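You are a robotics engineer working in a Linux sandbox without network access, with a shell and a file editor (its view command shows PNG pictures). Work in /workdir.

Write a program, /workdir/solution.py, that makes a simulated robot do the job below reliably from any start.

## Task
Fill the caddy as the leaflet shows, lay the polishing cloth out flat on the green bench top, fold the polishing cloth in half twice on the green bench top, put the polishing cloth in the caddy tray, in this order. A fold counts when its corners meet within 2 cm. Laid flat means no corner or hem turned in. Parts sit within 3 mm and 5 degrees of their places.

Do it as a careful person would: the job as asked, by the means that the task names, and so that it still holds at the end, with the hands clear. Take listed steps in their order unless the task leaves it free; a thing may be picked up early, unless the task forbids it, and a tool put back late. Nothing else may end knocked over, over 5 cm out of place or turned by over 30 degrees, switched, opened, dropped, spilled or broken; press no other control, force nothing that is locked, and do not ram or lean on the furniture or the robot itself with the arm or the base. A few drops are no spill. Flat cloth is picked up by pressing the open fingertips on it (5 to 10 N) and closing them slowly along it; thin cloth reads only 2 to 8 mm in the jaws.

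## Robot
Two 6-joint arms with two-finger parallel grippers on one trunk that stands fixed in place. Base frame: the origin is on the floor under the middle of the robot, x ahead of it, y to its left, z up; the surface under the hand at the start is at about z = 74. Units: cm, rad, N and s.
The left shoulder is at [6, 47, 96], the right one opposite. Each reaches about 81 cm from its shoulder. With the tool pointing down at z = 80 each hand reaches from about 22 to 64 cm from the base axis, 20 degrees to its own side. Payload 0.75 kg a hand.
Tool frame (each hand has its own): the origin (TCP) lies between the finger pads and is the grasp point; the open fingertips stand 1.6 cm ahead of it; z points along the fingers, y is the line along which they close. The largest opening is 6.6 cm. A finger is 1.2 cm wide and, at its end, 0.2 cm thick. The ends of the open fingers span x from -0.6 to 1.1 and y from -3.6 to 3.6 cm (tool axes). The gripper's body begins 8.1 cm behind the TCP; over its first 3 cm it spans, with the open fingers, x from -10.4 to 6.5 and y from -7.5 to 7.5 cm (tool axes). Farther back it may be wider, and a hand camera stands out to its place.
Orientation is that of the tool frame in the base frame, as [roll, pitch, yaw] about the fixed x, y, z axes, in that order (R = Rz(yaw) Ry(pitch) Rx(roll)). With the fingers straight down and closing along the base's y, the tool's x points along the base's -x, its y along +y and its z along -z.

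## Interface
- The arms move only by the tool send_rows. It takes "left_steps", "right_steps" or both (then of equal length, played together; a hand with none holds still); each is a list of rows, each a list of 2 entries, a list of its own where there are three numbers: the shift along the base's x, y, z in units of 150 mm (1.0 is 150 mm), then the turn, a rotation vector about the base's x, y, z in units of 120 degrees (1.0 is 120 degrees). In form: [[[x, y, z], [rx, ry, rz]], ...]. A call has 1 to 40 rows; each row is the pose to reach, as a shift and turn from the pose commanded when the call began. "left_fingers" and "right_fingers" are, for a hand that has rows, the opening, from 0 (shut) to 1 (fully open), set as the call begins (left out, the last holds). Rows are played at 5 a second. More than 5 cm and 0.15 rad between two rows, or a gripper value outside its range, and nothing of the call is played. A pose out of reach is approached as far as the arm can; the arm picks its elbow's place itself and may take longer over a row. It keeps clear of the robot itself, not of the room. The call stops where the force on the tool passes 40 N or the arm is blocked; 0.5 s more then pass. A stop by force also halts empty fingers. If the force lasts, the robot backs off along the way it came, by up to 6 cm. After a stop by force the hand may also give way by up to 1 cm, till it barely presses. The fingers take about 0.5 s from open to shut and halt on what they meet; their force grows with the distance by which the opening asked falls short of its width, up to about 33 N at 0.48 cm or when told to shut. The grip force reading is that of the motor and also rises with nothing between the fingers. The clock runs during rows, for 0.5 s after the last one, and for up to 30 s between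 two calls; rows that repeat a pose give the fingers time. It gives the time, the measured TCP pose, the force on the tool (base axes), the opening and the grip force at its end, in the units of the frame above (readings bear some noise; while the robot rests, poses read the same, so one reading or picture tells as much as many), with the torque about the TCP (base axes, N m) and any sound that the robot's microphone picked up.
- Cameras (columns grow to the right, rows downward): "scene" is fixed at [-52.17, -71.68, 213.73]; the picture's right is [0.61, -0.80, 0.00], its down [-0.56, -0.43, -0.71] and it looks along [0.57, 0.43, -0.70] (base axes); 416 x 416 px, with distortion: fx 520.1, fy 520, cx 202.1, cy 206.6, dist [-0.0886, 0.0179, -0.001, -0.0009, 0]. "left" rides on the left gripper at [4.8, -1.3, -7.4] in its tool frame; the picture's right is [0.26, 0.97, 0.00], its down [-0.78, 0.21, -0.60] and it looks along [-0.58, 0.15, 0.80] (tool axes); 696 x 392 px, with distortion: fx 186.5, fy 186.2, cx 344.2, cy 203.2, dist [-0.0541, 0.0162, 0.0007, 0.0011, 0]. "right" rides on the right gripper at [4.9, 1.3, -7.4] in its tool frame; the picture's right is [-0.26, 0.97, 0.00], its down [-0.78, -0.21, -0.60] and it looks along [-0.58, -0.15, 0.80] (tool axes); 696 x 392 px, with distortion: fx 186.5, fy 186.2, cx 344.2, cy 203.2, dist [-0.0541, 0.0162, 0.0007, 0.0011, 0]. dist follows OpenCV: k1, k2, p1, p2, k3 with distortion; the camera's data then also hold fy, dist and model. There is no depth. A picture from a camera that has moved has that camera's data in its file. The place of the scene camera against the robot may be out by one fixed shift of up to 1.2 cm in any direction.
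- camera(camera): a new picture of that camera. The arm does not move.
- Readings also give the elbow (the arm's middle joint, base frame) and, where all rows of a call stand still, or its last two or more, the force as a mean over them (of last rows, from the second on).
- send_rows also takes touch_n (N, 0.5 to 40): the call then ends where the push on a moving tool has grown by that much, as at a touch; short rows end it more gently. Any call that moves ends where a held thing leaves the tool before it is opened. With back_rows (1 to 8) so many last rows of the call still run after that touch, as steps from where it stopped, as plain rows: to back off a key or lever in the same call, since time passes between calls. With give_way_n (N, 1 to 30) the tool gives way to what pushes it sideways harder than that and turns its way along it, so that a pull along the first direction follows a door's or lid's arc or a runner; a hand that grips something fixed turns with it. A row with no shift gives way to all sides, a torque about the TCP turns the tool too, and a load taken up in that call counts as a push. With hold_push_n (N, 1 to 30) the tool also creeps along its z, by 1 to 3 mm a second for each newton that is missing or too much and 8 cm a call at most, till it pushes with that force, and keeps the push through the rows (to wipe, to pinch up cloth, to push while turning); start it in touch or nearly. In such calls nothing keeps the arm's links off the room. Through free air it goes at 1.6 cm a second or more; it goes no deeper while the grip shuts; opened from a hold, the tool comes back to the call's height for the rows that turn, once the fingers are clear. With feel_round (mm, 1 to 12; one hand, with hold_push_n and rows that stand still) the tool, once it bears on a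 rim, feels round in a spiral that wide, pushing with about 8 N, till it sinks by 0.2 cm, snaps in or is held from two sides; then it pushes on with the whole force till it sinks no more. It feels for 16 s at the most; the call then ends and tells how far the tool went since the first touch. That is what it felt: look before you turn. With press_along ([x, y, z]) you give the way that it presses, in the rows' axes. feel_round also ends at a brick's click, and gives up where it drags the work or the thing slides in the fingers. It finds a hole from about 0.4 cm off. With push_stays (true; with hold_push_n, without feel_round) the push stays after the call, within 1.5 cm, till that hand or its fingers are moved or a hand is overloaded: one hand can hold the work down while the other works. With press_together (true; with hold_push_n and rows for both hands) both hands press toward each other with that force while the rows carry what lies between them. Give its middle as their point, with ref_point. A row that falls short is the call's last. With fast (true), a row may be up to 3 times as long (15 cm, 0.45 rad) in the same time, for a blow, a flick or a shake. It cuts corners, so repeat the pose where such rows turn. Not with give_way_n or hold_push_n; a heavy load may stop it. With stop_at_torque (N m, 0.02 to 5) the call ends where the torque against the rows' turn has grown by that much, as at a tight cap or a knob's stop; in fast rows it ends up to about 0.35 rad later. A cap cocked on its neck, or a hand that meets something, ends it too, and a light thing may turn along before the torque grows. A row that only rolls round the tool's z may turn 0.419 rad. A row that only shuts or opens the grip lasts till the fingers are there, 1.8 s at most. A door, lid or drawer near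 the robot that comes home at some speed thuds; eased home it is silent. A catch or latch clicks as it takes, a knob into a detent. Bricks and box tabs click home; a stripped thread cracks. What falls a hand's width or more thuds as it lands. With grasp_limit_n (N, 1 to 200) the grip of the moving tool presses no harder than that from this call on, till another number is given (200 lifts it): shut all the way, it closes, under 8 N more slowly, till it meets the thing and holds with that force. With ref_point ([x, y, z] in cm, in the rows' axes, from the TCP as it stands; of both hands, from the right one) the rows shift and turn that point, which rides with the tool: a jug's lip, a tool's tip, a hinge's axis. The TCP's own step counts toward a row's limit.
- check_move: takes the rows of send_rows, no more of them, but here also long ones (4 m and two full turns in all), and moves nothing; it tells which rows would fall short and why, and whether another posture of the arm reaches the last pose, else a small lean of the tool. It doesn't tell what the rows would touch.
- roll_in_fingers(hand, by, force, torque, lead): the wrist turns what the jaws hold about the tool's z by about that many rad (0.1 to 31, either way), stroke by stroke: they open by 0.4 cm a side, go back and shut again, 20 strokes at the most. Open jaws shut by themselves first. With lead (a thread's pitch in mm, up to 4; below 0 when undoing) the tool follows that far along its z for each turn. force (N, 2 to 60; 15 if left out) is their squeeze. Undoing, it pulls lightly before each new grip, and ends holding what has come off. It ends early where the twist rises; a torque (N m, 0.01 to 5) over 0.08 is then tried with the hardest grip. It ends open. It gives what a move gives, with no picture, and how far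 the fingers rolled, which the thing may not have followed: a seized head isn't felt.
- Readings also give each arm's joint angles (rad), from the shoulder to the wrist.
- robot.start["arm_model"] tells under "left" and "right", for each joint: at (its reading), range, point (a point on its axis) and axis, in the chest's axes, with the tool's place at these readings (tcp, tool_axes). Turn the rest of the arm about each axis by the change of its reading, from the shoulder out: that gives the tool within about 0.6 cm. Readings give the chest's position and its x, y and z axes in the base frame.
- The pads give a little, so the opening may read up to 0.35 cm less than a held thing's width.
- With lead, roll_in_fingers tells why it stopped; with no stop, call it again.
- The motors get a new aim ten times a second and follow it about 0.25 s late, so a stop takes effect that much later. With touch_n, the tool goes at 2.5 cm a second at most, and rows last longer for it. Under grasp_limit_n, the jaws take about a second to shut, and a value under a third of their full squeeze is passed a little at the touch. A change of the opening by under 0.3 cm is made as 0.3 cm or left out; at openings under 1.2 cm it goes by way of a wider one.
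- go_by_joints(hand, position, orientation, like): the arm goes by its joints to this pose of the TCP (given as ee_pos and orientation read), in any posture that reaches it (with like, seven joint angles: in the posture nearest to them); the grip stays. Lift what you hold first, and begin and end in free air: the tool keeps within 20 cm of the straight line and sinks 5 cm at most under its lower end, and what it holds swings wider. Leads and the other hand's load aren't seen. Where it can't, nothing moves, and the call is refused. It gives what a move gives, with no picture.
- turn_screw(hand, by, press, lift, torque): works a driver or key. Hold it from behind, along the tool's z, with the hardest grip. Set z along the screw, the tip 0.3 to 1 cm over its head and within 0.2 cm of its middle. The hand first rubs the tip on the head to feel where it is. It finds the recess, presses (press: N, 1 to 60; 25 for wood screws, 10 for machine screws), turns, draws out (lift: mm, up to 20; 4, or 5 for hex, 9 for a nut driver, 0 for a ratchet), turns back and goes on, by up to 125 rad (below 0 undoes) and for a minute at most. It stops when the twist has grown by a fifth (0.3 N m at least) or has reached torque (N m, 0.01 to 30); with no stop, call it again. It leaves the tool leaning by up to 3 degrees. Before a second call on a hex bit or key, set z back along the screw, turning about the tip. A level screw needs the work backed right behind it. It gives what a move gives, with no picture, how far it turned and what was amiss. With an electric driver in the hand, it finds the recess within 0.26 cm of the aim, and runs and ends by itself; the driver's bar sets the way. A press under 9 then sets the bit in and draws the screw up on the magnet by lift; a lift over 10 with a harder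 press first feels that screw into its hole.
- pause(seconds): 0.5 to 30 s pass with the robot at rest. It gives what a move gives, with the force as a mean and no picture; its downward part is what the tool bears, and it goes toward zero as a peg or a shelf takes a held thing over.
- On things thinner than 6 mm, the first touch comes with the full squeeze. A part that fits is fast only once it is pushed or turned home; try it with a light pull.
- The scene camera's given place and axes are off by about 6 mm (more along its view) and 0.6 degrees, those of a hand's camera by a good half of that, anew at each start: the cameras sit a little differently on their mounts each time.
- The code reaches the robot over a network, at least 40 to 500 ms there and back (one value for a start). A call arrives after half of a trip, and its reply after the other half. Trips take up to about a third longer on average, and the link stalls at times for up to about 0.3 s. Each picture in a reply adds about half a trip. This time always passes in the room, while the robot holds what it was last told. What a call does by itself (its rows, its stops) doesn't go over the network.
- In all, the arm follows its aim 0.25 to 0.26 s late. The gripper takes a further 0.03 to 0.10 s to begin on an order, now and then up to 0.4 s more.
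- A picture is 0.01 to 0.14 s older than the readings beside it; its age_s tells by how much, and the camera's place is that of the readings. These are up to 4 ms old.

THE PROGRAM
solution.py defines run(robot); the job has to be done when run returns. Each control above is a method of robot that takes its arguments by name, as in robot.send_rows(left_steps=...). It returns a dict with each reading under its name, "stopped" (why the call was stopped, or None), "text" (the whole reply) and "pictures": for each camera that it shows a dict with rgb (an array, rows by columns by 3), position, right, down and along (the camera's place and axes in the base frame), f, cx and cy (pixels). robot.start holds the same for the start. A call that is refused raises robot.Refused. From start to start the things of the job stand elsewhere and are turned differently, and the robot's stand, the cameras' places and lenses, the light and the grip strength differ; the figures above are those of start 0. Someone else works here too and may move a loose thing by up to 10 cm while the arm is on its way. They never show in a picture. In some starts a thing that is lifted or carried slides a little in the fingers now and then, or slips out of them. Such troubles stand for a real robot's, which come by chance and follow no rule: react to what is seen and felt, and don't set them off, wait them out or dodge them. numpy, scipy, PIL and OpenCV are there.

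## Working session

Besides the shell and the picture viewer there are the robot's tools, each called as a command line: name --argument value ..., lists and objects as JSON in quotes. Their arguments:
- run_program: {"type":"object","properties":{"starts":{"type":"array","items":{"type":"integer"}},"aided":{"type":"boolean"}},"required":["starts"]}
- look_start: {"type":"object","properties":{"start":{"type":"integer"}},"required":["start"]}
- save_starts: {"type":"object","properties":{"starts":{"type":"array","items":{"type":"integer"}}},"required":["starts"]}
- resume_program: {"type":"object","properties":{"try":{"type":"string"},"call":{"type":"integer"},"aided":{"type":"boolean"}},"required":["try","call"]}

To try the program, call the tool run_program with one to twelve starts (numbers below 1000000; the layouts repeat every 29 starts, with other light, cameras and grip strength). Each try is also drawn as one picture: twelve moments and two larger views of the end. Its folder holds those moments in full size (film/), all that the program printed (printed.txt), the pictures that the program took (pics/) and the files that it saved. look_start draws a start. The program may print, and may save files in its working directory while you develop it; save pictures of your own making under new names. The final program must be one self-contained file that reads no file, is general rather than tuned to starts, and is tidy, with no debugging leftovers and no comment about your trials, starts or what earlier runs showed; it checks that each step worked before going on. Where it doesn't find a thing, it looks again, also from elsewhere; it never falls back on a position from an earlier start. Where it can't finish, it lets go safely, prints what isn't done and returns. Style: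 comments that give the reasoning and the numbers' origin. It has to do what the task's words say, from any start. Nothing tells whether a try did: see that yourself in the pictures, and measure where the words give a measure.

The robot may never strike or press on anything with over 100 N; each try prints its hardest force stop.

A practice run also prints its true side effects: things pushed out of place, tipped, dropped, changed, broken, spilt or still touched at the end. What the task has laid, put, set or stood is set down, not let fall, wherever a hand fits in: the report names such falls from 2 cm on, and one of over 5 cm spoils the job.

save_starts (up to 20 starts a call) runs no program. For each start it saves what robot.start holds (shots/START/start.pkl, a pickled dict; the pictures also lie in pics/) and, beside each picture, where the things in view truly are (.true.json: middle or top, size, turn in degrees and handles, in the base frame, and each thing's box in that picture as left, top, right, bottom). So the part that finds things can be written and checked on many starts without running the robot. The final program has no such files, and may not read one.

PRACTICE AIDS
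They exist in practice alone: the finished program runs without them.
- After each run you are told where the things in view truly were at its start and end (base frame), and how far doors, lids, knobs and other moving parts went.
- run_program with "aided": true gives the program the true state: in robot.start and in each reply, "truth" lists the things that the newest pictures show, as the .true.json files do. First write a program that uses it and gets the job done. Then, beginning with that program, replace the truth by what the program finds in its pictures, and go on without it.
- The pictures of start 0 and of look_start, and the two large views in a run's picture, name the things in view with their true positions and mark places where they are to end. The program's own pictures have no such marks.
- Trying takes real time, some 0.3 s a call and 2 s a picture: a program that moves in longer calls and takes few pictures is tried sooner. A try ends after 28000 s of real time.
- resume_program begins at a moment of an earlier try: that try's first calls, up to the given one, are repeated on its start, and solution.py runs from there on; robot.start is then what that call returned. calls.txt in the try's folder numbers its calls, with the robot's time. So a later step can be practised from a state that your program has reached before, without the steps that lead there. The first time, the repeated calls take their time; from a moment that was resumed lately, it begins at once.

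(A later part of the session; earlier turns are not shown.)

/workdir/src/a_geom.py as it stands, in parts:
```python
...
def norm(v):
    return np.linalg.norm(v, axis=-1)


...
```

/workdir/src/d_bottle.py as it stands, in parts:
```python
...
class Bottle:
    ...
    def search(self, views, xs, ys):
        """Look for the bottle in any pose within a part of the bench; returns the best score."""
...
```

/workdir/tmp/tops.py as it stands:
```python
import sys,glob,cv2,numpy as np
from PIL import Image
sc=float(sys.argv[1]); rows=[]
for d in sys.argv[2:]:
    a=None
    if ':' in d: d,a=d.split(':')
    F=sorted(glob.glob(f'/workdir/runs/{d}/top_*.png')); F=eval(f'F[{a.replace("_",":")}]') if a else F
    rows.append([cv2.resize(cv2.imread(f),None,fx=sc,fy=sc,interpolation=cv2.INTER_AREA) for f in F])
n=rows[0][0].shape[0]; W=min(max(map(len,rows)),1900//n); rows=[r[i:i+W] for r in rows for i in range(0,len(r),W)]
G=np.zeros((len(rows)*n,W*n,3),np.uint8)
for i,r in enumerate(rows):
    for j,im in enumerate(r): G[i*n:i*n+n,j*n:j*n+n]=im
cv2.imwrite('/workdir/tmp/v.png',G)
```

run_program --starts '[504,505,506,507,508,509,510,511,512,513,514,515]' --aided true

```text
start 504: the program ran to its end; ended at 440 s after 189 calls; force stops 0; side effects: none; picture: runs/046_start504/film.png
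truly, at the start (base frame, cm): lemon oil bottle middle [56.6, 36.3, 79.9], turned -13.0 degrees; paste wax jar middle [31.7, 45.9, 75.9], turned -179.0 degrees; nut lubricant stick middle [62.0, 33.2, 78.0], turned -144.0 degrees; lacquer gloss bottle middle [31.0, 36.0, 80.7], turned -146.0 degrees; string cleaner bottle middle [47.9, 47.3, 75.2], turned -4.0 degrees; polishing cloth middle [46.0, -33.7, 75.8], its own corners [[37.7, -31.4, 74.1], [38.5, -41.0, 75.0], [53.7, -32.0, 74.1], [46.3, -23.8, 75.5]], 29% lying open; green bench top top [64.8, -1.5, 74.0], turned 90.0 degrees; caddy tray top [40.3, 19.0, 74.6], turned -90.0 degrees; care caddy middle [44.3, 19.0, 75.6], turned -90.0 degrees; brown work board middle [44.4, 37.4, 74.6], turned -87.0 degrees
truly, at the end (base frame, cm): lemon oil bottle middle [56.6, 36.3, 79.9], turned -13.0 degrees; paste wax jar middle [31.7, 45.9, 75.9], turned -179.0 degrees; nut lubricant stick middle [62.0, 33.2, 78.0], turned -144.0 degrees; lacquer gloss bottle middle [31.0, 36.0, 80.7], turned -146.0 degrees; string cleaner bottle middle [47.9, 47.3, 75.2], turned -4.0 degrees; polishing cloth middle [43.6, -9.5, 74.3], its own corners [[27.7, -14.1, 74.3], [28.7, -17.9, 74.9], [58.7, -18.6, 74.1], [58.9, -16.1, 74.1]], 53% lying open; green bench top top [64.8, -1.5, 74.0], turned 90.0 degrees; caddy tray top [40.3, 19.0, 74.6], turned -90.0 degrees; brown work board middle [44.4, 37.4, 74.6], turned -87.0 degrees

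start 505: the program ran to its end; ended at 462 s after 210 calls; force stops 0; side effects: none; picture: runs/046_start505/film.png
truly, at the start (base frame, cm): lemon oil bottle middle [60.4, 43.0, 79.9], turned -120.0 degrees; paste wax jar middle [31.4, 41.0, 78.2], turned 14.0 degrees; nut lubricant stick middle [43.4, 45.1, 78.0], turned -98.0 degrees; lacquer gloss bottle middle [58.4, 34.3, 80.7], turned 147.0 degrees; string cleaner bottle middle [38.5, 39.7, 79.7], turned 71.0 degrees; polishing cloth middle [55.8, -34.2, 75.9], its own corners [[49.3, -30.6, 74.1], [45.3, -36.9, 75.0], [64.6, -34.5, 74.1], [59.6, -23.7, 74.1]], 26% lying open; green bench top top [64.8, -1.5, 74.0], turned 90.0 degrees; caddy tray top [40.3, 19.0, 74.6], turned -90.0 degrees; care caddy middle [44.3, 19.0, 75.6], turned -90.0 degrees
truly, at the end (base frame, cm): lemon oil bottle middle [60.4, 43.0, 79.9], turned -120.0 degrees; paste wax jar middle [31.4, 41.0, 78.2], turned 14.0 degrees; nut lubricant stick middle [43.4, 45.1, 78.0], turned -98.0 degrees; lacquer gloss bottle middle [58.4, 34.3, 80.7], turned 147.0 degrees; string cleaner bottle middle [38.5, 39.7, 79.7], turned 71.0 degrees; polishing cloth middle [43.4, -11.1, 74.3], its own corners [[57.8, -20.1, 74.1], [59.6, -18.0, 74.1], [27.8, -16.4, 74.1], [26.5, -17.9, 74.1]], 51% lying open; green bench top top [64.8, -1.5, 74.0], turned 90.0 degrees; caddy tray top [40.3, 19.0, 74.6], turned -90.0 degrees; brown work board middle [45.3, 38.5, 74.6], turned -90.0 degrees

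start 506: the program ran to its end; ended at 851 s after 377 calls; force stops 0; side effects: none; picture: runs/046_start506/film.png
truly, at the start (base frame, cm): lemon oil bottle middle [48.0, 39.3, 79.9], turned -90.0 degrees; paste wax jar middle [34.6, 37.2, 78.2], turned -19.0 degrees; nut lubricant stick middle [47.2, 44.7, 78.0], turned 53.0 degrees; lacquer gloss bottle middle [34.1, 51.1, 75.6], turned 1.0 degrees; string cleaner bottle middle [40.5, 43.0, 79.7], turned 133.0 degrees; polishing cloth middle [51.3, -33.2, 76.0], its own corners [[46.4, -28.1, 74.1], [41.3, -35.4, 75.0], [59.1, -36.2, 74.1], [55.9, -23.6, 74.1]], 25% lying open; green bench top top [64.8, -1.5, 74.0], turned 90.0 degrees; caddy tray top [40.3, 19.0, 74.6], turned -90.0 degrees; brown work board middle [45.3, 38.5, 74.6], turned -90.0 degrees; care caddy middle [44.3, 19.0, 75.6], turned -90.0 degrees; caddy leaflet middle [78.4, 12.6, 87.3], turned -85.0 degrees
truly, at the end (base frame, cm): lemon oil bottle middle [48.0, 39.3, 79.9], turned -90.0 degrees; paste wax jar middle [34.6, 37.2, 78.2], turned -19.0 degrees; nut lubricant stick middle [47.2, 44.7, 78.0], turned 53.0 degrees; lacquer gloss bottle middle [34.1, 51.1, 75.6], turned 1.0 degrees; string cleaner bottle middle [40.5, 43.0, 79.7], turned 133.0 degrees; polishing cloth middle [38.9, 16.3, 75.7], its own corners [[44.8, 13.0, 75.1], [34.4, 4.4, 75.8], [35.3, 3.6, 77.8], [47.4, 12.7, 74.9]], 29% lying open; green bench top top [64.8, -1.5, 74.0], turned 90.0 degrees; caddy tray top [40.3, 19.0, 74.6], turned -90.0 degrees; folded red t-shirt middle [46.2, -64.4, 76.9], turned -89.0 degrees; folded red t-shirt middle [47.9, -63.9, 74.9], turned -91.0 degrees; brown work board middle [45.3, 38.5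, 74.6], turned -90.0 degrees

start 507: the program ran to its end; ended at 625 s after 247 calls; force stops 0; side effects: none; picture: runs/046_start507/film.png
truly, at the start (base frame, cm): lemon oil bottle middle [52.4, 31.3, 78.2], turned 3.0 degrees; paste wax jar middle [32.5, 49.8, 75.9], turned 3.0 degrees; nut lubricant stick middle [62.1, 32.7, 78.0], turned -24.0 degrees; lacquer gloss bottle middle [34.1, 34.8, 80.7], turned -109.0 degrees; string cleaner bottle middle [62.9, 37.5, 78.5], turned -167.0 degrees; polishing cloth middle [44.8, -34.5, 76.2], its own corners [[36.6, -30.1, 74.1], [36.8, -40.2, 75.0], [49.5, -31.6, 74.1], [47.5, -21.3, 74.1]], 22% lying open; green bench top top [64.8, -1.5, 74.0], turned 90.0 degrees; caddy tray top [40.3, 19.0, 74.6], turned -90.0 degrees; brown work board middle [45.3, 38.5, 74.6], turned -90.0 degrees; care caddy middle [44.3, 19.0, 75.6], turned -90.0 degrees; caddy leaflet middle [80.0, 16.1, 87.3], turned -104.0 degrees
truly, at the end (base frame, cm): lemon oil bottle middle [52.4, 31.3, 78.2], turned 3.0 degrees; paste wax jar middle [32.5, 49.8, 75.9], turned 3.0 degrees; nut lubricant stick middle [62.1, 32.7, 78.0], turned -24.0 degrees; lacquer gloss bottle middle [34.1, 34.8, 80.7], turned -109.0 degrees; string cleaner bottle middle [62.9, 37.5, 78.5], turned -167.0 degrees; polishing cloth middle [46.5, -14.6, 74.3], its own corners [[30.4, -0.9, 74.4], [48.7, 0.2, 74.3], [52.8, -29.5, 74.3], [34.9, -31.7, 74.1]], 77% lying open; green bench top top [64.8, -1.5, 74.0], turned 90.0 degrees; caddy tray top [40.3, 19.0, 74.6], turned -90.0 degrees; brown work board middle [45.3, 38.5, 74.6], turned -90.0 degrees

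start 508: the program ran to its end; ended at 619 s after 262 calls; force stops 0; side effects: none; picture: runs/046_start508/film.png
truly, at the start (base frame, cm): lemon oil bottle middle [30.6, 33.6, 77.4], turned -176.0 degrees; paste wax jar middle [52.6, 36.1, 78.2], turned -54.0 degrees; nut lubricant stick middle [62.7, 40.2, 78.0], turned 134.0 degrees; lacquer gloss bottle middle [30.5, 41.1, 80.7], turned 25.0 degrees; string cleaner bottle middle [55.1, 41.7, 79.7], turned -77.0 degrees; polishing cloth middle [49.7, -32.3, 75.8], its own corners [[45.0, -25.9, 74.1], [38.8, -31.9, 74.9], [57.6, -36.2, 74.1], [54.8, -21.9, 74.1]], 26% lying open; green bench top top [64.8, -1.5, 74.0], turned 90.0 degrees; caddy tray top [40.3, 19.0, 74.6], turned -90.0 degrees; care caddy middle [44.3, 19.0, 75.6], turned -90.0 degrees
truly, at the end (base frame, cm): lemon oil bottle middle [30.6, 33.6, 77.4], turned -176.0 degrees; paste wax jar middle [52.6, 36.1, 78.2], turned -54.0 degrees; nut lubricant stick middle [62.7, 40.2, 78.0], turned 134.0 degrees; lacquer gloss bottle middle [30.5, 41.1, 80.7], turned 25.0 degrees; string cleaner bottle middle [55.1, 41.7, 79.7], turned -77.0 degrees; polishing cloth middle [46.1, -15.2, 74.2], its own corners [[49.7, 0.6, 74.3], [50.2, -27.8, 74.3], [33.7, -32.0, 74.1], [30.4, -1.3, 74.1]], 79% lying open; green bench top top [64.8, -1.5, 74.0], turned 90.0 degrees; caddy tray top [40.3, 19.0, 74.6], turned -90.0 degrees; brown work board middle [45.3, 38.5, 74.6], turned -90.0 degrees

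start 509: the program ran to its end; ended at 756 s after 340 calls; force stops 1, the hardest at 40 N; side effects: none; picture: runs/046_start509/film.png
truly, at the start (base frame, cm): lemon oil bottle middle [66.2, 45.0, 78.1], turned 133.0 degrees; paste wax jar middle [33.6, 51.1, 78.2], turned -131.0 degrees; nut lubricant stick middle [57.0, 42.4, 77.4], turned 66.0 degrees; lacquer gloss bottle middle [46.2, 55.4, 79.5], turned -179.0 degrees; string cleaner bottle middle [26.0, 45.0, 75.2], turned -177.0 degrees; polishing cloth middle [49.0, -20.6, 76.0], its own corners [[43.7, -15.6, 74.1], [40.2, -24.2, 74.4], [56.5, -25.1, 74.1], [51.1, -9.0, 74.1]], 22% lying open; green bench top top [64.8, 8.5, 74.0], turned 90.0 degrees; caddy tray top [40.3, 29.0, 74.6], turned -90.0 degrees; care caddy middle [44.3, 29.0, 75.6], turned -90.0 degrees; brown work board middle [45.3, 48.5, 74.6], turned -90.0 degrees
truly, at the end (base frame, cm): lemon oil bottle middle [66.2, 45.0, 78.1], turned 133.0 degrees; paste wax jar middle [33.6, 51.1, 78.2], turned -131.0 degrees; nut lubricant stick middle [57.0, 42.4, 77.4], turned 66.0 degrees; lacquer gloss bottle middle [46.2, 55.4, 79.5], turned -179.0 degrees; string cleaner bottle middle [26.0, 45.0, 75.2], turned -177.0 degrees; polishing cloth middle [41.2, -9.1, 74.3], its own corners [[25.1, -15.5, 74.7], [55.2, -18.0, 74.5], [57.7, -16.2, 74.1], [26.4, -15.2, 74.1]], 50% lying open; green bench top top [64.8, 8.5, 74.0], turned 90.0 degrees; caddy tray top [40.3, 29.0, 74.6], turned -90.0 degrees; brown work board middle [45.3, 48.5, 74.6], turned -90.0 degrees; care caddy middle [44.3, 29.0, 75.6], turned -90.0 degrees

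start 510: the program ran to its end; ended at 508 s after 212 calls; force stops 0; side effects: none; picture: runs/046_start510/film.png
truly, at the start (base frame, cm): lemon oil bottle middle [59.2, 34.7, 79.9], turned -45.0 degrees; paste wax jar middle [29.9, 49.6, 75.9], turned 180.0 degrees; nut lubricant stick middle [34.5, 34.0, 79.2], turned 35.0 degrees; lacquer gloss bottle middle [56.7, 39.8, 80.7], turned -90.0 degrees; string cleaner bottle middle [58.7, 49.0, 75.2], turned 1.0 degrees; polishing cloth middle [45.3, -31.5, 75.9], its own corners [[37.4, -28.4, 74.1], [37.4, -37.7, 74.3], [55.7, -30.3, 74.1], [43.9, -19.8, 74.1]], 27% lying open; green bench top top [64.8, -1.5, 74.0], turned 90.0 degrees; caddy tray top [40.3, 19.0, 74.6], turned -90.0 degrees; brown work board middle [45.3, 38.5, 74.6], turned -90.0 degrees; care caddy middle [44.3, 19.0, 75.6], turned -90.0 degrees; caddy leaflet middle [77.4, 12.8, 87.3], turned -96.0 degrees
truly, at the end (base frame, cm): lemon oil bottle middle [59.2, 34.7, 79.9], turned -45.0 degrees; paste wax jar middle [29.9, 49.6, 75.9], turned 180.0 degrees; nut lubricant stick middle [34.5, 34.0, 79.2], turned 35.0 degrees; lacquer gloss bottle middle [56.7, 39.8, 80.7], turned -90.0 degrees; string cleaner bottle middle [58.7, 49.0, 75.2], turned 1.0 degrees; polishing cloth middle [44.2, -10.6, 74.4], its own corners [[31.0, -16.5, 74.4], [58.3, -19.4, 74.1], [61.1, -15.7, 74.2], [29.6, -16.0, 74.1]], 51% lying open; green bench top top [64.8, -1.5, 74.0], turned 90.0 degrees; caddy tray top [40.3, 19.0, 74.6], turned -90.0 degrees; brown work board middle [45.3, 38.5, 74.6], turned -90.0 degrees

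start 511: the program ran to its end; ended at 801 s after 357 calls; force stops 0; side effects: none; picture: runs/046_start511/film.png
truly, at the start (base frame, cm): lemon oil bottle middle [50.4, 42.7, 79.9], turned 168.0 degrees; paste wax jar middle [51.6, 35.4, 78.2], turned -148.0 degrees; nut lubricant stick middle [36.6, 48.6, 75.0], turned -3.0 degrees; lacquer gloss bottle middle [57.1, 50.9, 75.6], turned 176.0 degrees; string cleaner bottle middle [66.1, 36.6, 76.6], turned 118.0 degrees; polishing cloth middle [43.0, -33.9, 76.1], its own corners [[38.2, -29.5, 74.1], [34.2, -37.4, 74.4], [49.4, -34.6, 74.1], [48.4, -23.7, 74.1]], 21% lying open; green bench top top [64.8, -1.5, 74.0], turned 90.0 degrees; caddy tray top [40.3, 19.0, 74.6], turned -90.0 degrees; care caddy middle [44.3, 19.0, 75.6], turned -90.0 degrees; brown work board middle [45.9, 38.4, 74.6], turned -94.0 degrees
truly, at the end (base frame, cm): lemon oil bottle middle [50.4, 42.7, 79.9], turned 168.0 degrees; paste wax jar middle [51.6, 35.4, 78.2], turned -148.0 degrees; nut lubricant stick middle [36.6, 48.6, 75.0], turned -3.0 degrees; lacquer gloss bottle middle [57.1, 50.9, 75.6], turned 176.0 degrees; string cleaner bottle middle [66.1, 36.6, 76.6], turned 118.0 degrees; polishing cloth middle [42.0, -11.8, 74.3], its own corners [[58.9, -17.8, 74.5], [27.4, -18.2, 74.5], [26.9, -18.3, 74.1], [56.6, -19.3, 74.2]], 49% lying open; green bench top top [64.8, -1.5, 74.0], turned 90.0 degrees; caddy tray top [40.3, 19.0, 74.6], turned -90.0 degrees; brown work board middle [45.9, 38.4, 74.6], turned -94.0 degrees; care caddy middle [44.3, 19.0, 75.6], turned -90.0 degrees

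start 512: the program ran to its end; ended at 457 s after 189 calls; force stops 0; side effects: none; picture: runs/046_start512/film.png
truly, at the start (base frame, cm): lemon oil bottle middle [50.7, 41.4, 79.9], turned 29.0 degrees; paste wax jar middle [56.7, 49.5, 75.9], turned 177.0 degrees; nut lubricant stick middle [44.2, 40.3, 79.2], turned -166.0 degrees; lacquer gloss bottle middle [31.0, 37.5, 80.7], turned 128.0 degrees; string cleaner bottle middle [29.7, 42.9, 79.7], turned -171.0 degrees; polishing cloth middle [47.4, -31.8, 76.2], its own corners [[41.8, -24.8, 75.8], [38.1, -34.8, 74.1], [55.9, -32.7, 74.1], [53.8, -22.2, 74.1]], 23% lying open; green bench top top [64.8, -1.5, 74.0], turned 90.0 degrees; caddy tray top [40.3, 19.0, 74.6], turned -90.0 degrees; brown work board middle [45.3, 38.5, 74.6], turned -90.0 degrees; care caddy middle [44.3, 19.0, 75.6], turned -90.0 degrees; caddy leaflet middle [79.0, 13.6, 87.3], turned -75.0 degrees
truly, at the end (base frame, cm): lacquer gloss bottle middle [31.0, 37.5, 80.7], turned 128.0 degrees; string cleaner bottle middle [29.7, 42.9, 79.7], turned -171.0 degrees; polishing cloth middle [41.4, -10.7, 74.5], its own corners [[48.1, -18.7, 74.1], [46.5, -15.7, 75.6], [50.6, -17.3, 74.1], [48.0, -19.0, 74.9]], 27% lying open; green bench top top [64.8, -1.5, 74.0], turned 90.0 degrees; caddy tray top [40.3, 19.0, 74.6], turned -90.0 degrees; brown work board middle [45.3, 38.5, 74.6], turned -90.0 degrees

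start 513: the program ran to its end; ended at 589 s after 262 calls; force stops 0; side effects: none; picture: runs/046_start513/film.png
truly, at the start (base frame, cm): lemon oil bottle middle [66.3, 36.1, 75.4], turned -90.0 degrees; paste wax jar middle [53.3, 29.0, 78.2], turned 95.0 degrees; nut lubricant stick middle [48.0, 39.4, 78.0], turned -63.0 degrees; lacquer gloss bottle middle [60.7, 30.0, 80.7], turned -113.0 degrees; string cleaner bottle middle [37.2, 29.8, 79.7], turned -90.0 degrees; polishing cloth middle [51.7, -36.5, 75.8], its own corners [[45.3, -33.0, 74.1], [44.3, -42.4, 74.7], [57.4, -34.5, 76.9], [52.7, -24.4, 74.1]], 24% lying open; green bench top top [64.8, -6.5, 74.0], turned 90.0 degrees; caddy tray top [40.3, 14.0, 74.6], turned -90.0 degrees; care caddy middle [44.3, 14.0, 75.6], turned -90.0 degrees
truly, at the end (base frame, cm): lemon oil bottle middle [66.3, 36.1, 75.4], turned -90.0 degrees; paste wax jar middle [53.3, 29.0, 78.2], turned 95.0 degrees; nut lubricant stick middle [48.0, 39.4, 78.0], turned -63.0 degrees; lacquer gloss bottle middle [60.7, 30.0, 80.7], turned -113.0 degrees; string cleaner bottle middle [37.2, 29.8, 79.7], turned -90.0 degrees; polishing cloth middle [46.4, -19.0, 74.3], its own corners [[31.3, -4.1, 74.1], [34.0, -35.5, 74.6], [52.0, -33.7, 74.4], [49.5, -4.3, 74.3]], 78% lying open; green bench top top [64.8, -6.5, 74.0], turned 90.0 degrees; caddy tray top [40.3, 14.0, 74.6], turned -90.0 degrees; brown work board middle [45.2, 33.3, 74.6], turned -90.0 degrees

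start 514: the program ran to its end; ended at 568 s after 231 calls; force stops 0; side effects: none; picture: runs/046_start514/film.png
truly, at the start (base frame, cm): lemon oil bottle middle [55.1, 31.9, 78.0], turned -173.0 degrees; paste wax jar middle [27.4, 35.6, 75.9], turned -86.0 degrees; nut lubricant stick middle [55.8, 37.8, 79.2], turned -79.0 degrees; lacquer gloss bottle middle [41.0, 50.7, 75.6], turned 4.0 degrees; string cleaner bottle middle [60.5, 28.7, 75.2], turned 179.0 degrees; polishing cloth middle [47.1, -34.0, 75.9], its own corners [[42.7, -25.7, 74.1], [36.4, -33.1, 75.1], [55.4, -38.6, 74.1], [54.9, -26.2, 74.1]], 25% lying open; green bench top top [64.8, -1.5, 74.0], turned 90.0 degrees; caddy tray top [40.3, 19.0, 74.6], turned -90.0 degrees; care caddy middle [44.3, 19.0, 75.6], turned -90.0 degrees
truly, at the end (base frame, cm): lemon oil bottle middle [55.1, 31.9, 78.0], turned -173.0 degrees; paste wax jar middle [27.4, 35.6, 75.9], turned -86.0 degrees; nut lubricant stick middle [55.8, 37.8, 79.2], turned -79.0 degrees; lacquer gloss bottle middle [41.0, 50.7, 75.6], turned 4.0 degrees; string cleaner bottle middle [60.5, 28.7, 75.2], turned 179.0 degrees; polishing cloth middle [46.9, -14.8, 74.4], its own corners [[34.1, -8.8, 74.1], [50.3, -6.2, 74.4], [53.6, -29.8, 74.3], [32.3, -29.4, 74.1]], 66% lying open; green bench top top [64.8, -1.5, 74.0], turned 90.0 degrees; caddy tray top [40.3, 19.0, 74.6], turned -90.0 degrees; brown work board middle [48.0, 37.9, 74.6], turned -87.0 degrees

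start 515: the program ran to its end; ended at 576 s after 243 calls; force stops 0; side effects: none; picture: runs/046_start515/film.png
truly, at the start (base frame, cm): lemon oil bottle middle [60.3, 35.5, 79.9], turned 16.0 degrees; paste wax jar middle [47.5, 47.4, 75.9], turned -178.0 degrees; nut lubricant stick middle [55.7, 41.8, 79.2], turned -170.0 degrees; lacquer gloss bottle middle [40.3, 44.4, 79.5], turned -89.0 degrees; string cleaner bottle middle [37.6, 33.9, 79.7], turned -75.0 degrees; polishing cloth middle [53.5, -37.5, 75.8], its own corners [[43.1, -31.9, 74.2], [43.7, -41.4, 74.3], [61.6, -39.1, 74.3], [58.1, -27.5, 74.1]], 25% lying open; green bench top top [64.8, -1.5, 74.0], turned 90.0 degrees; caddy tray top [40.3, 19.0, 74.6], turned -90.0 degrees; brown work board middle [44.9, 37.7, 74.6], turned -88.0 degrees; care caddy middle [44.3, 19.0, 75.6], turned -90.0 degrees
truly, at the end (base frame, cm): lemon oil bottle middle [60.3, 35.5, 79.9], turned 16.0 degrees; paste wax jar middle [47.5, 47.4, 75.9], turned -178.0 degrees; nut lubricant stick middle [55.7, 41.8, 79.2], turned -170.0 degrees; lacquer gloss bottle middle [40.3, 44.4, 79.5], turned -89.0 degrees; string cleaner bottle middle [37.6, 33.9, 79.7], turned -75.0 degrees; polishing cloth middle [46.0, -9.4, 74.4], its own corners [[30.0, -12.7, 74.2], [30.7, -13.1, 74.1], [61.6, -17.1, 74.1], [60.8, -18.1, 74.3]], 47% lying open; green bench top top [64.8, -1.5, 74.0], turned 90.0 degrees; caddy tray top [40.3, 19.0, 74.6], turned -90.0 degrees; brown work board middle [44.9, 37.7, 74.6], turned -88.0 degrees
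```

```bash
cd /workdir; cat > tmp/sm.py <<'E'
import glob,re,ast,sys,numpy as np
def T(l):
    m=re.search(r'T(\[\[.*?\]\])',l); return np.array(ast.literal_eval(m.group(1))) if m else None
def spread(C,d=3): return max(np.linalg.norm((a-b)[:d]) for a in C for b in C)
for f in sorted(glob.glob(f'/workdir/runs/{sys.argv[1]}_start*/log.txt')):
    out=[]
    for l in open(f):
        w=l.split(); C=T(l)
        if l.startswith('LOOK'):
            s=f'{w[1]}@{float(w[3]):.0f}'
            if C is not None and w[1]=='fold_once':
                o=np.argsort(C[:,0]); s+=f'({spread(C[o[:2]]):.1f},{spread(C[o[2:]]):.1f})'
            if C is not None and w[1]=='fold_again': s+=f'({spread(C):.1f}/{spread(C,2):.1f})'
            out.append(s)
        elif l.startswith('TROUBLE'): out.append('!'+' '.join(w[1:])[:60])
        elif l.startswith('TRAY'): out.append(f'tray@{float(w[2]):.0f}'+('' if C is None else f'({spread(C):.1f}/{spread(C,2):.1f})'))
        elif w and w[0] in('END','ABORT','Traceback','FILLED'): out.append(w[0])
    print(f.split('start')[1].split('/')[0],' '.join(out))
E
python3 tmp/sm.py 046
```

```text
504 heap@56 open_out@212 lay_flat@292 fold_once@345(1.0,1.2) !fold_again the lower layer stayed on the bench trouble@439 ABORT
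505 heap@61 open_out@247 lay_flat@315 fold_once@367(0.5,0.7) !fold_again the lower layer stayed on the bench trouble@462 ABORT
506 heap@56 open_out@246 lay_flat@320 turn_round@391 turn_round@456 lay_flat@529 fold_once@585(0.7,0.8) fold_again@677(4.8/4.7) tray@731(16.0/16.0) !put_in_tray the cloth doesn't lie folded in the tray tray@756(16.0/16.0) tray@787(15.2/14.9) tray@821(15.6/15.2) ABORT
507 heap@59 open_out@226 turn_round@300 turn_round@360 turn_round@426 turn_round@493 turn_round@558 turn_round@624 ABORT
508 heap@62 open_out@282 open_out@468 lay_flat@547 turn_round@619 ABORT
509 heap@53 open_out@245 turn_round@316 turn_round@380 turn_round@447 lay_flat@525 fold_once@579(0.4,1.3) !fold_again the lower layer stayed on the bench trouble@665 !fold_again the lower layer stayed on the bench trouble@756 ABORT
510 heap@61 open_out@259 lay_flat@340 fold_once@401(0.6,2.6) !fold_again the lower layer stayed on the bench trouble@507 ABORT
511 heap@55 open_out@207 lay_flat@281 turn_round@345 lay_flat@414 turn_round@477 lay_flat@548 fold_once@604(0.7,0.8) !fold_again the lower layer stayed on the bench trouble@698 !fold_again the lower layer stayed on the bench trouble@801 ABORT
512 heap@61 open_out@223 lay_flat@299 fold_once@358(0.7,1.1) fold_again@456(4.6/4.4) ABORT
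513 heap@56 open_out@279 lay_flat@353 !fold_once the cloth is not where it was trouble@388 !fold_once the cloth is not where it was trouble@424 !fold_once the cloth is not where it was trouble@460 lay_flat@530 turn_round@589 ABORT
514 heap@60 open_out@225 turn_round@293 turn_round@361 turn_round@430 turn_round@502 turn_round@567 ABORT
515 heap@58 open_out@234 turn_round@306 lay_flat@383 fold_once@444(0.3,1.1) !fold_again the strip's corners couldn't be scooped up trouble@518 !fold_again the strip's corners couldn't be scooped up trouble@576 ABORT
```

```bash
cd /workdir; for s in 504 505 506 509 510 511 512 515; do echo == $s $(grep "^V" runs/046_start$s/log.txt | cut -c1-60); awk '/LOOK fold_once/{f=1} f' runs/046_start$s/log.txt | python3 -c "
import sys,re,ast,numpy as np
idx=None
for l in sys.stdin:
    m=re.search(r'T(\[\[.*?\]\])',l)
    if m:
        C=np.array(ast.literal_eval(m.group(1)))
        if idx is None: idx=np.argsort(C[:,0])
        w=l.split()[0]; l=l[:m.start()]+str(C[idx[:2] if w in('dragged','step','creased','down','shut','up','lifted') else idx].tolist()).replace(' ','')
    if l.startswith('  step') or l.startswith('  end left') or l.startswith('  count') or 'caddy' in l: continue
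    print(l.rstrip()[:170])
" | head -20; done
```

```text
== 504 V {'drag': 1.2, 'to': 1.2, 'squeeze': 0, 'lean': -0.05, 'pat
LOOK fold_once 141 345.2 3 0.51 [31.23, 16.1, 32.49, 15.05] 0.81 [[29.4,-16.7,0.3],[29.9,-17.6,0.3],[60.9,-16.6,0.1],[61.6,-17.5,0.3]]
  end right 143 [0.2, -0.2] 0.9599999785423279 [30.44, -14.6, 74.2] 8.59
  dragged [-0.37, 0.41, 3.98, 7.0] [[29.9,-15.2,0.0],[30.3,-16.1,0.1]]
  creased [1.0, 0.41, 1.12, 3.0] [[29.9,-13.8,0.0],[30.3,-14.7,0.1]]
  down [-0.86, 0.15, 4.57, 5.2] [[29.8,-14.6,0.3],[30.0,-16.1,0.2]]
  shut [1.83, 0.79, 0.19, 10.0] 379.4 [[29.8,-14.6,0.5],[31.2,-15.2,2.1]]
  up 0.19 [[29.3,-15.9,0.5],[30.3,-17.0,3.3]]
  lifted 172 0.2 0.19 stayed 1.0 12.4 [[28.5,-14.1,0.4],[32.3,-17.3,6.5]]
TROUBLE fold_again the lower layer stayed on the bench
LOOK trouble 189 439.3 3 0.52 [31.89, 16.7, 30.49, 15.96] 1.01 [[28.1,-14.1,0.3],[29.1,-17.9,0.9],[59.3,-16.2,0.1],[59.1,-18.7,0.1]]
  near [[1.86, 'c0 [1.4, 13.3]', -60], [1.38, 'c1 [-0.0, 0.1]', 49]] 16.99
ABORT late
== 505 V {'drag': 1.2, 'to': 1.2, 'squeeze': 0.6, 'lean': -0.05, 'p
LOOK fold_once 159 366.9 2 0.51 [31.84, 15.69, 31.4, 15.63] 0.42 [[29.2,-17.6,0.3],[29.4,-17.2,0.1],[60.7,-19.3,0.1],[60.9,-18.6,0.1]]
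  end right 161 [-0.2, 0.0] 0.9599999785423279 [30.82, -15.01, 74.2] 8.59
  dragged [-1.1, 0.47, 4.02, 9.8] [[29.5,-16.9,0.1],[29.6,-16.6,0.0]]
  creased [0.91, 0.51, 0.52, 0.0] [[29.6,-14.9,0.2],[29.6,-14.8,0.1]]
  down [-0.83, 0.23, 4.56, 9.5] [[29.2,-16.4,0.3],[29.3,-15.9,0.1]]
  shut [1.48, 0.39, 0.16, 10.7] 403.4 [[30.2,-16.7,1.5],[30.4,-15.3,0.0]]
  up 0.16 [[29.0,-18.6,2.9],[29.0,-17.0,0.1]]
  lifted 193 0.16 0.16 stayed 1.0 11.68 [[30.6,-18.4,6.4],[28.4,-16.2,0.1]]
TROUBLE fold_again the lower layer stayed on the bench
LOOK trouble 210 461.9 3 0.51 [30.76, 15.87, 32.86, 15.78] 1.6 [[26.1,-18.1,0.1],[27.4,-16.6,0.1],[57.4,-20.3,0.1],[59.2,-18.2,0.1]]
  near [[1.06, 'c2 [1.8, 13.8]', -61], [0.44, 'c3 [0.2, -0.1]', 37]] 15.76
ABORT late
== 506 V {'drag': 2.2, 'to': 1.6, 'squeeze': 0, 'lean': -0.05, 'pat
LOOK fold_once 249 585.0 3 0.51 [31.87, 16.05, 31.97, 15.04] 0.64 [[30.1,-17.3,0.1],[30.1,-18.0,0.2],[61.5,-16.8,0.2],[61.8,-17.5,0.4]]
  end right 251 [0.2, -0.2] 0.949999988079071 [30.79, -14.87, 74.2] 8.59
  dragged [0.01, 0.32, 4.01, 7.1] [[30.0,-15.4,0.0],[30.0,-16.1,0.1]]
  creased [1.26, 0.32, 1.6, 3.2] [[30.0,-14.2,0.0],[30.0,-14.8,0.1]]
  down [-0.86, 0.07, 4.52, 6.0] [[29.8,-16.0,0.1],[30.1,-17.0,0.2]]
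  shut [1.39, 0.38, 0.22, 9.1] 621.4 [[31.1,-15.7,0.0],[30.9,-17.1,1.5]]
  up 0.22 [[30.0,-17.5,1.2],[30.1,-18.9,3.0]]
  lifted 281 0.37 0.22 stayed 0.0 12.13 [[31.7,-16.9,5.2],[31.8,-18.6,6.7]]
  dragged [[22.5,-17.2,10.0],[22.7,-18.9,11.5]]
  far 284 [47.2, -3.03, 74.0] [48.38, -14.75, 74.0] [[31.6,-17.0,9.9],[31.9,-18.8,11.7],[48.5,-14.4,0.4],[48.4,-14.8,0.5]]
  pushed 286 16 -0.28 [[43.9,-12.8,2.5],[44.2,-13.9,5.3],[48.5,-14.4,0.4],[48.4,-14.8,0.5]]
  laid [45.82, -12.09, 74.0] [45.92, -12.03, 74.92] [[45.9,-13.3,0.5],[46.1,-14.0,2.6],[49.1,-14.2,0.5],[49.1,-14.6,0.6]]
  released [[45.7,-14.3,1.3],[50.4,-13.8,0.4],[49.2,-14.3,0.3],[49.2,-14.7,0.4]]
LOOK fold_again 295 677.0 1 0.25 [15.54, 16.11, 15.08, 16.17] 0.72 [[45.7,-14.3,1.3],[50.4,-13.8,0.4],[49.2,-14.3,0.3],[49.2,-14.7,0.4]]
  patted [[45.8,-14.3,1.2],[50.5,-13.8,0.3],[49.3,-14.3,0.1],[49.2,-14.6,0.2]]
  off [[45.7,-14.3,1.3],[50.4,-13.9,0.4],[49.2,-14.3,0.2],[49.1,-14.7,0.3]]
  side 0.2 [40.23, -1.28, 74.2] 0.0
  shut [3.0, 0.34, 0.41, 9.5] [[45.8,-14.4,1.3],[50.4,-13.9,0.4]]
  up 0.41 [[45.9,-14.2,1.3],[50.5,-13.5,0.3]]
  drawn [40.48, 25.72, 76.51] [[46.7,14.3,1.3],[49.6,13.9,0.9],[37.6,3.1,1.0],[38.0,3.2,0.7]]
== 509 V {'drag': 2.2, 'to': 1.6, 'squeeze': 0, 'lean': -0.05, 'pat
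LOOK fold_once 241 579.3 2 0.51 [31.86, 15.57, 31.83, 15.77] 0.63 [[29.6,-18.0,0.2],[30.0,-18.1,0.1],[61.3,-17.8,0.5],[61.6,-16.6,0.1]]
  end right 243 [0.0, -0.2] 0.9599999785423279 [30.59, -14.98, 74.2] 8.59
  dragged [0.04, 0.22, 4.0, 8.1] [[30.3,-15.9,0.1],[30.7,-16.5,0.0]]
  creased [1.42, 0.24, 1.59, 0.9] [[30.1,-14.5,0.1],[30.5,-15.5,0.1]]
  down [-0.89, -0.02, 4.55, 18.6] [[29.6,-16.2,0.7],[30.1,-16.4,0.1]]
  shut [1.19, 0.13, 0.18, 4.1] 612.4 [[30.5,-16.0,1.9],[30.1,-16.6,0.1]]
  up 0.18 [[29.8,-17.6,3.7],[29.8,-17.2,0.1]]
  lifted 272 0.18 0.18 stayed 1.0 11.92 [[31.0,-17.2,7.3],[28.9,-16.6,0.1]]
TROUBLE fold_again the lower layer stayed on the bench
LOOK trouble 289 664.9 3 0.5 [31.0, 15.58, 32.36, 15.22] 0.92 [[27.3,-17.0,0.1],[28.6,-16.3,0.1],[58.5,-18.2,0.5],[60.1,-16.8,0.1]]
  end right 291 [0.0, -0.2] 0.9599999785423279 [28.64, -13.87, 74.2] 8.59
  dragged [1.23, 0.21, 4.0, 10.5] [[27.8,-14.1,0.1],[29.2,-13.4,0.0]]
  creased [3.47, 0.3, 0.44, -0.1] [[27.6,-11.9,0.1],[29.1,-11.6,0.1]]
  down [-0.85, -0.05, 4.55, 16.5] [[27.4,-13.4,0.4],[28.9,-12.9,0.1]]
  shut [1.24, 0.29, 0.26, 9.7] 701.8 [[28.8,-13.4,0.7],[28.8,-12.9,0.0]]
  up 0.18 [[27.6,-15.2,2.0],[28.8,-12.9,0.1]]
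  lifted 323 0.26 0.18 stayed 1.0 12.86 [[29.4,-15.3,6.4],[26.5,-14.6,0.1]]
TROUBLE fold_again the lower layer stayed on the bench
LOOK trouble 340 755.9 3 0.49 [30.34, 14.23, 33.33, 16.07] 1.89 [[25.2,-15.1,0.7],[26.5,-14.8,0.1],[55.3,-17.4,0.5],[57.8,-15.6,0.1]]
ABORT late
== 510 V {'drag': 1.2, 'to': 1.2, 'squeeze': 0, 'lean': -0.05, 'pat
LOOK fold_once 162 401.0 3 0.52 [31.67, 16.03, 31.89, 15.88] 0.9 [[30.2,-18.0,0.3],[30.6,-17.6,0.1],[61.6,-18.3,0.1],[62.2,-15.8,0.1]]
  end right 164 [0.6, -0.2] 0.9599999785423279 [31.04, -14.86, 74.2] 8.59
  dragged [-0.72, 0.57, 4.03, 11.7] [[30.8,-16.9,0.1],[31.1,-16.5,0.0]]
  creased [1.2, 0.58, 1.19, -0.6] [[30.9,-14.9,0.1],[31.3,-15.4,0.1]]
  down [-1.07, 0.27, 4.49, 3.8] [[30.3,-17.0,0.3],[30.6,-16.7,0.1]]
  shut [1.3, 0.68, 0.17, 7.5] 441.7 [[31.4,-16.2,0.5],[30.2,-17.3,0.2]]
  up 0.17 [[30.4,-17.5,2.0],[30.1,-17.4,0.2]]
  lifted 195 0.17 0.17 stayed 1.0 11.87 [[32.2,-17.4,5.1],[30.0,-15.6,0.1]]
TROUBLE fold_again the lower layer stayed on the bench
LOOK trouble 212 507.2 3 0.5 [31.36, 15.03, 32.23, 16.69] 2.85 [[31.5,-16.6,0.4],[30.1,-16.1,0.1],[58.8,-19.5,0.1],[61.6,-15.8,0.2]]
  near [[0.99, 'c3 [-0.4, 13.2]', -54], [1.46, 'c3 [-0.1, -1.8]', 52]] 15.03
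ABORT late
== 511 V {'drag': 1.2, 'to': 1.2, 'squeeze': 0.6, 'lean': -0.05, 'p
LOOK fold_once 260 603.8 2 0.51 [31.51, 15.62, 32.02, 15.69] 0.54 [[29.6,-17.6,0.1],[30.3,-17.5,0.1],[61.2,-17.5,0.7],[61.8,-17.0,0.6]]
  end right 262 [0.2, 0.2] 0.9700000286102295 [30.6, -15.11, 74.2] 8.59
  dragged [-1.19, 0.56, 4.02, 13.1] [[29.9,-16.9,0.1],[30.6,-17.0,0.0]]
  creased [0.91, 0.65, 0.55, 1.2] [[29.6,-15.0,0.2],[30.5,-15.8,0.1]]
  down [-1.05, 0.32, 4.52, 2.2] [[29.3,-16.8,0.2],[30.3,-17.3,0.1]]
  shut [1.15, 0.59, 0.18, 5.5] 640.5 [[29.8,-16.3,1.0],[30.3,-17.4,0.2]]
  up 0.18 [[29.4,-18.8,2.8],[29.7,-18.8,0.3]]
  lifted 292 0.4 0.18 stayed 0.8 11.85 [[30.4,-18.4,6.4],[29.4,-18.0,0.3]]
TROUBLE fold_again the lower layer stayed on the bench
LOOK trouble 307 697.6 2 0.5 [31.23, 15.12, 32.08, 15.76] 0.76 [[28.4,-18.4,1.6],[29.3,-18.5,0.1],[59.5,-17.7,0.3],[61.0,-16.7,0.5]]
  end right 309 [0.0, 0.2] 0.9200000166893005 [29.48, -16.01, 74.2] 8.59
  dragged [-0.01, 0.55, 4.02, 12.4] [[28.6,-16.6,0.1],[29.9,-16.5,0.0]]
  creased [1.83, 0.66, 0.87, -2.7] [[28.2,-14.8,0.2],[29.4,-14.8,0.1]]
  down [-0.78, 0.28, 4.49, 5.2] [[27.8,-15.6,0.1],[29.3,-16.5,0.1]]
  shut [1.43, 0.42, 0.22, 9.5] 734.6 [[29.8,-15.1,0.2],[29.4,-16.5,0.1]]
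  up 0.18 [[29.0,-16.9,1.7],[28.3,-17.6,0.3]]
  lifted 340 0.18 0.18 stayed 1.0 10.57 [[30.6,-16.6,5.5],[27.8,-17.4,0.3]]
TROUBLE fold_again the lower layer stayed on the bench
LOOK trouble 357 800.8 3 0.48 [30.31, 14.8, 31.94, 15.69] 1.63 [[27.3,-17.8,0.1],[27.8,-17.7,0.5],[57.0,-18.5,0.2],[59.3,-17.0,0.5]]
ABORT late
== 512 V {'drag': 2.2, 'to': 1.6, 'squeeze': 0, 'lean': -0.05, 'pat
LOOK fold_once 141 358.1 3 0.51 [31.8, 15.97, 31.51, 15.57] 0.41 [[29.5,-16.9,0.1],[29.6,-17.6,0.2],[60.7,-19.1,0.4],[61.0,-18.1,0.1]]
  end right 143 [0.4, -0.6] 0.949999988079071 [30.42, -14.15, 74.2] 8.59
  dragged [-0.22, 0.3, 4.03, 9.5] [[29.8,-15.3,0.0],[29.9,-15.9,0.1]]
  creased [1.33, 0.32, 1.44, 0.7] [[29.7,-13.7,0.0],[29.7,-14.3,0.1]]
  down [-0.97, 0.08, 4.54, 9.2] [[29.6,-16.2,0.2],[29.5,-17.1,0.3]]
  shut [1.68, 0.89, 0.25, 8.2] 399.3 [[30.7,-15.6,0.1],[30.7,-16.7,0.8]]
  up 0.25 [[29.2,-17.8,1.1],[29.5,-18.9,2.3]]
  lifted 175 0.18 0.25 stayed 0.0 11.59 [[31.3,-16.7,5.0],[30.9,-18.3,5.8]]
  dragged [[22.7,-17.0,9.8],[22.4,-18.6,10.5]]
  far 178 [50.42, -3.98, 74.0] [48.95, -19.18, 74.0] [[32.2,-17.1,9.7],[32.2,-18.8,10.7],[48.5,-19.3,0.5],[48.9,-18.4,0.1]]
  pushed 180 16 -0.55 [[44.1,-16.6,2.6],[44.2,-18.2,4.0],[48.5,-19.3,0.6],[48.9,-18.4,0.1]]
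  laid [46.69, -16.05, 74.0] [46.51, -15.74, 75.27] [[46.2,-16.9,0.6],[46.1,-18.5,1.9],[48.6,-19.3,0.5],[49.0,-18.5,0.1]]
  released [[47.5,-15.4,1.6],[51.6,-16.9,0.1],[49.0,-18.7,0.9],[49.1,-18.4,0.1]]
LOOK fold_again 189 456.4 1 0.27 [15.34, 15.96, 17.06, 16.61] 1.83 [[47.5,-15.4,1.6],[51.6,-16.9,0.1],[49.0,-18.7,0.9],[49.1,-18.4,0.1]]
  near [[0.49, 'c1 [-13.0, 13.3]', -48], [0.74, 'c1 [-13.0, -2.7]', 44]] 15.96
ABORT late
== 515 V {'drag': 2.2, 'to': 1.6, 'squeeze': 0, 'lean': -0.05, 'pat
LOOK fold_once 178 444.5 3 0.5 [31.94, 15.43, 31.13, 15.18] 0.47 [[30.5,-17.8,0.2],[30.7,-18.0,0.1],[61.8,-18.1,0.2],[62.2,-17.1,0.1]]
  end right 180 [-0.2, 0.2] 0.949999988079071 [31.44, -14.78, 74.2] 8.59
  dragged [0.14, 0.52, 4.0, 10.4] [[31.5,-15.7,0.2],[31.6,-16.0,0.1]]
  creased [1.6, 0.53, 1.47, 2.5] [[31.2,-14.4,0.2],[31.3,-15.0,0.1]]
  down [-1.06, 0.26, 4.45, 3.3] [[30.5,-15.4,0.3],[30.9,-15.9,0.1]]
  shut [1.21, 0.46, 0.0, 6.2] 481.6 [[31.7,-15.1,0.1],[31.1,-15.9,0.1]]
  up 0.0 [[31.0,-15.7,0.5],[30.9,-16.2,0.1]]
TROUBLE fold_again the strip's corners couldn't be scooped up
LOOK trouble 212 518.5 2 0.49 [31.27, 15.08, 30.78, 15.68] 0.61 [[31.0,-15.7,0.5],[30.9,-16.2,0.1],[61.5,-18.3,0.3],[62.2,-17.2,0.1]]
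  end right 214 [0.0, 0.6] 0.9399999976158142 [31.82, -14.22, 74.2] 8.59
  dragged [0.94, 0.51, 4.03, 12.5] [[32.0,-12.9,0.1],[31.8,-13.4,0.0]]
  creased [3.1, 0.64, 0.22, -0.2] [[31.7,-11.6,0.2],[31.6,-12.3,0.1]]
  down [-0.9, 0.26, 4.54, 5.9] [[31.0,-13.0,0.2],[31.3,-13.3,0.1]]
  shut [1.37, 0.37, 0.0, 13.2] 555.4 [[30.8,-12.4,0.2],[31.4,-13.1,0.0]]
  up 0.0 [[30.4,-13.0,0.2],[31.1,-13.4,0.1]]
TROUBLE fold_again the strip's corners couldn't be scooped up
LOOK trouble 243 575.9 2 0.46 [30.73, 13.61, 30.73, 16.18] 1.57 [[30.4,-13.0,0.2],[31.1,-13.4,0.1],[61.2,-18.4,0.3],[62.0,-17.4,0.1]]
ABORT late
```

```bash
cd /workdir; python3 tmp/tops.py 0.7 046_start506:2_8 046_start507:2_ 046_start509:2_7 046_start511:2_8 046_start514:2_ 046_start508:2_ 046_start513:2_
```

```text
(no output)
```

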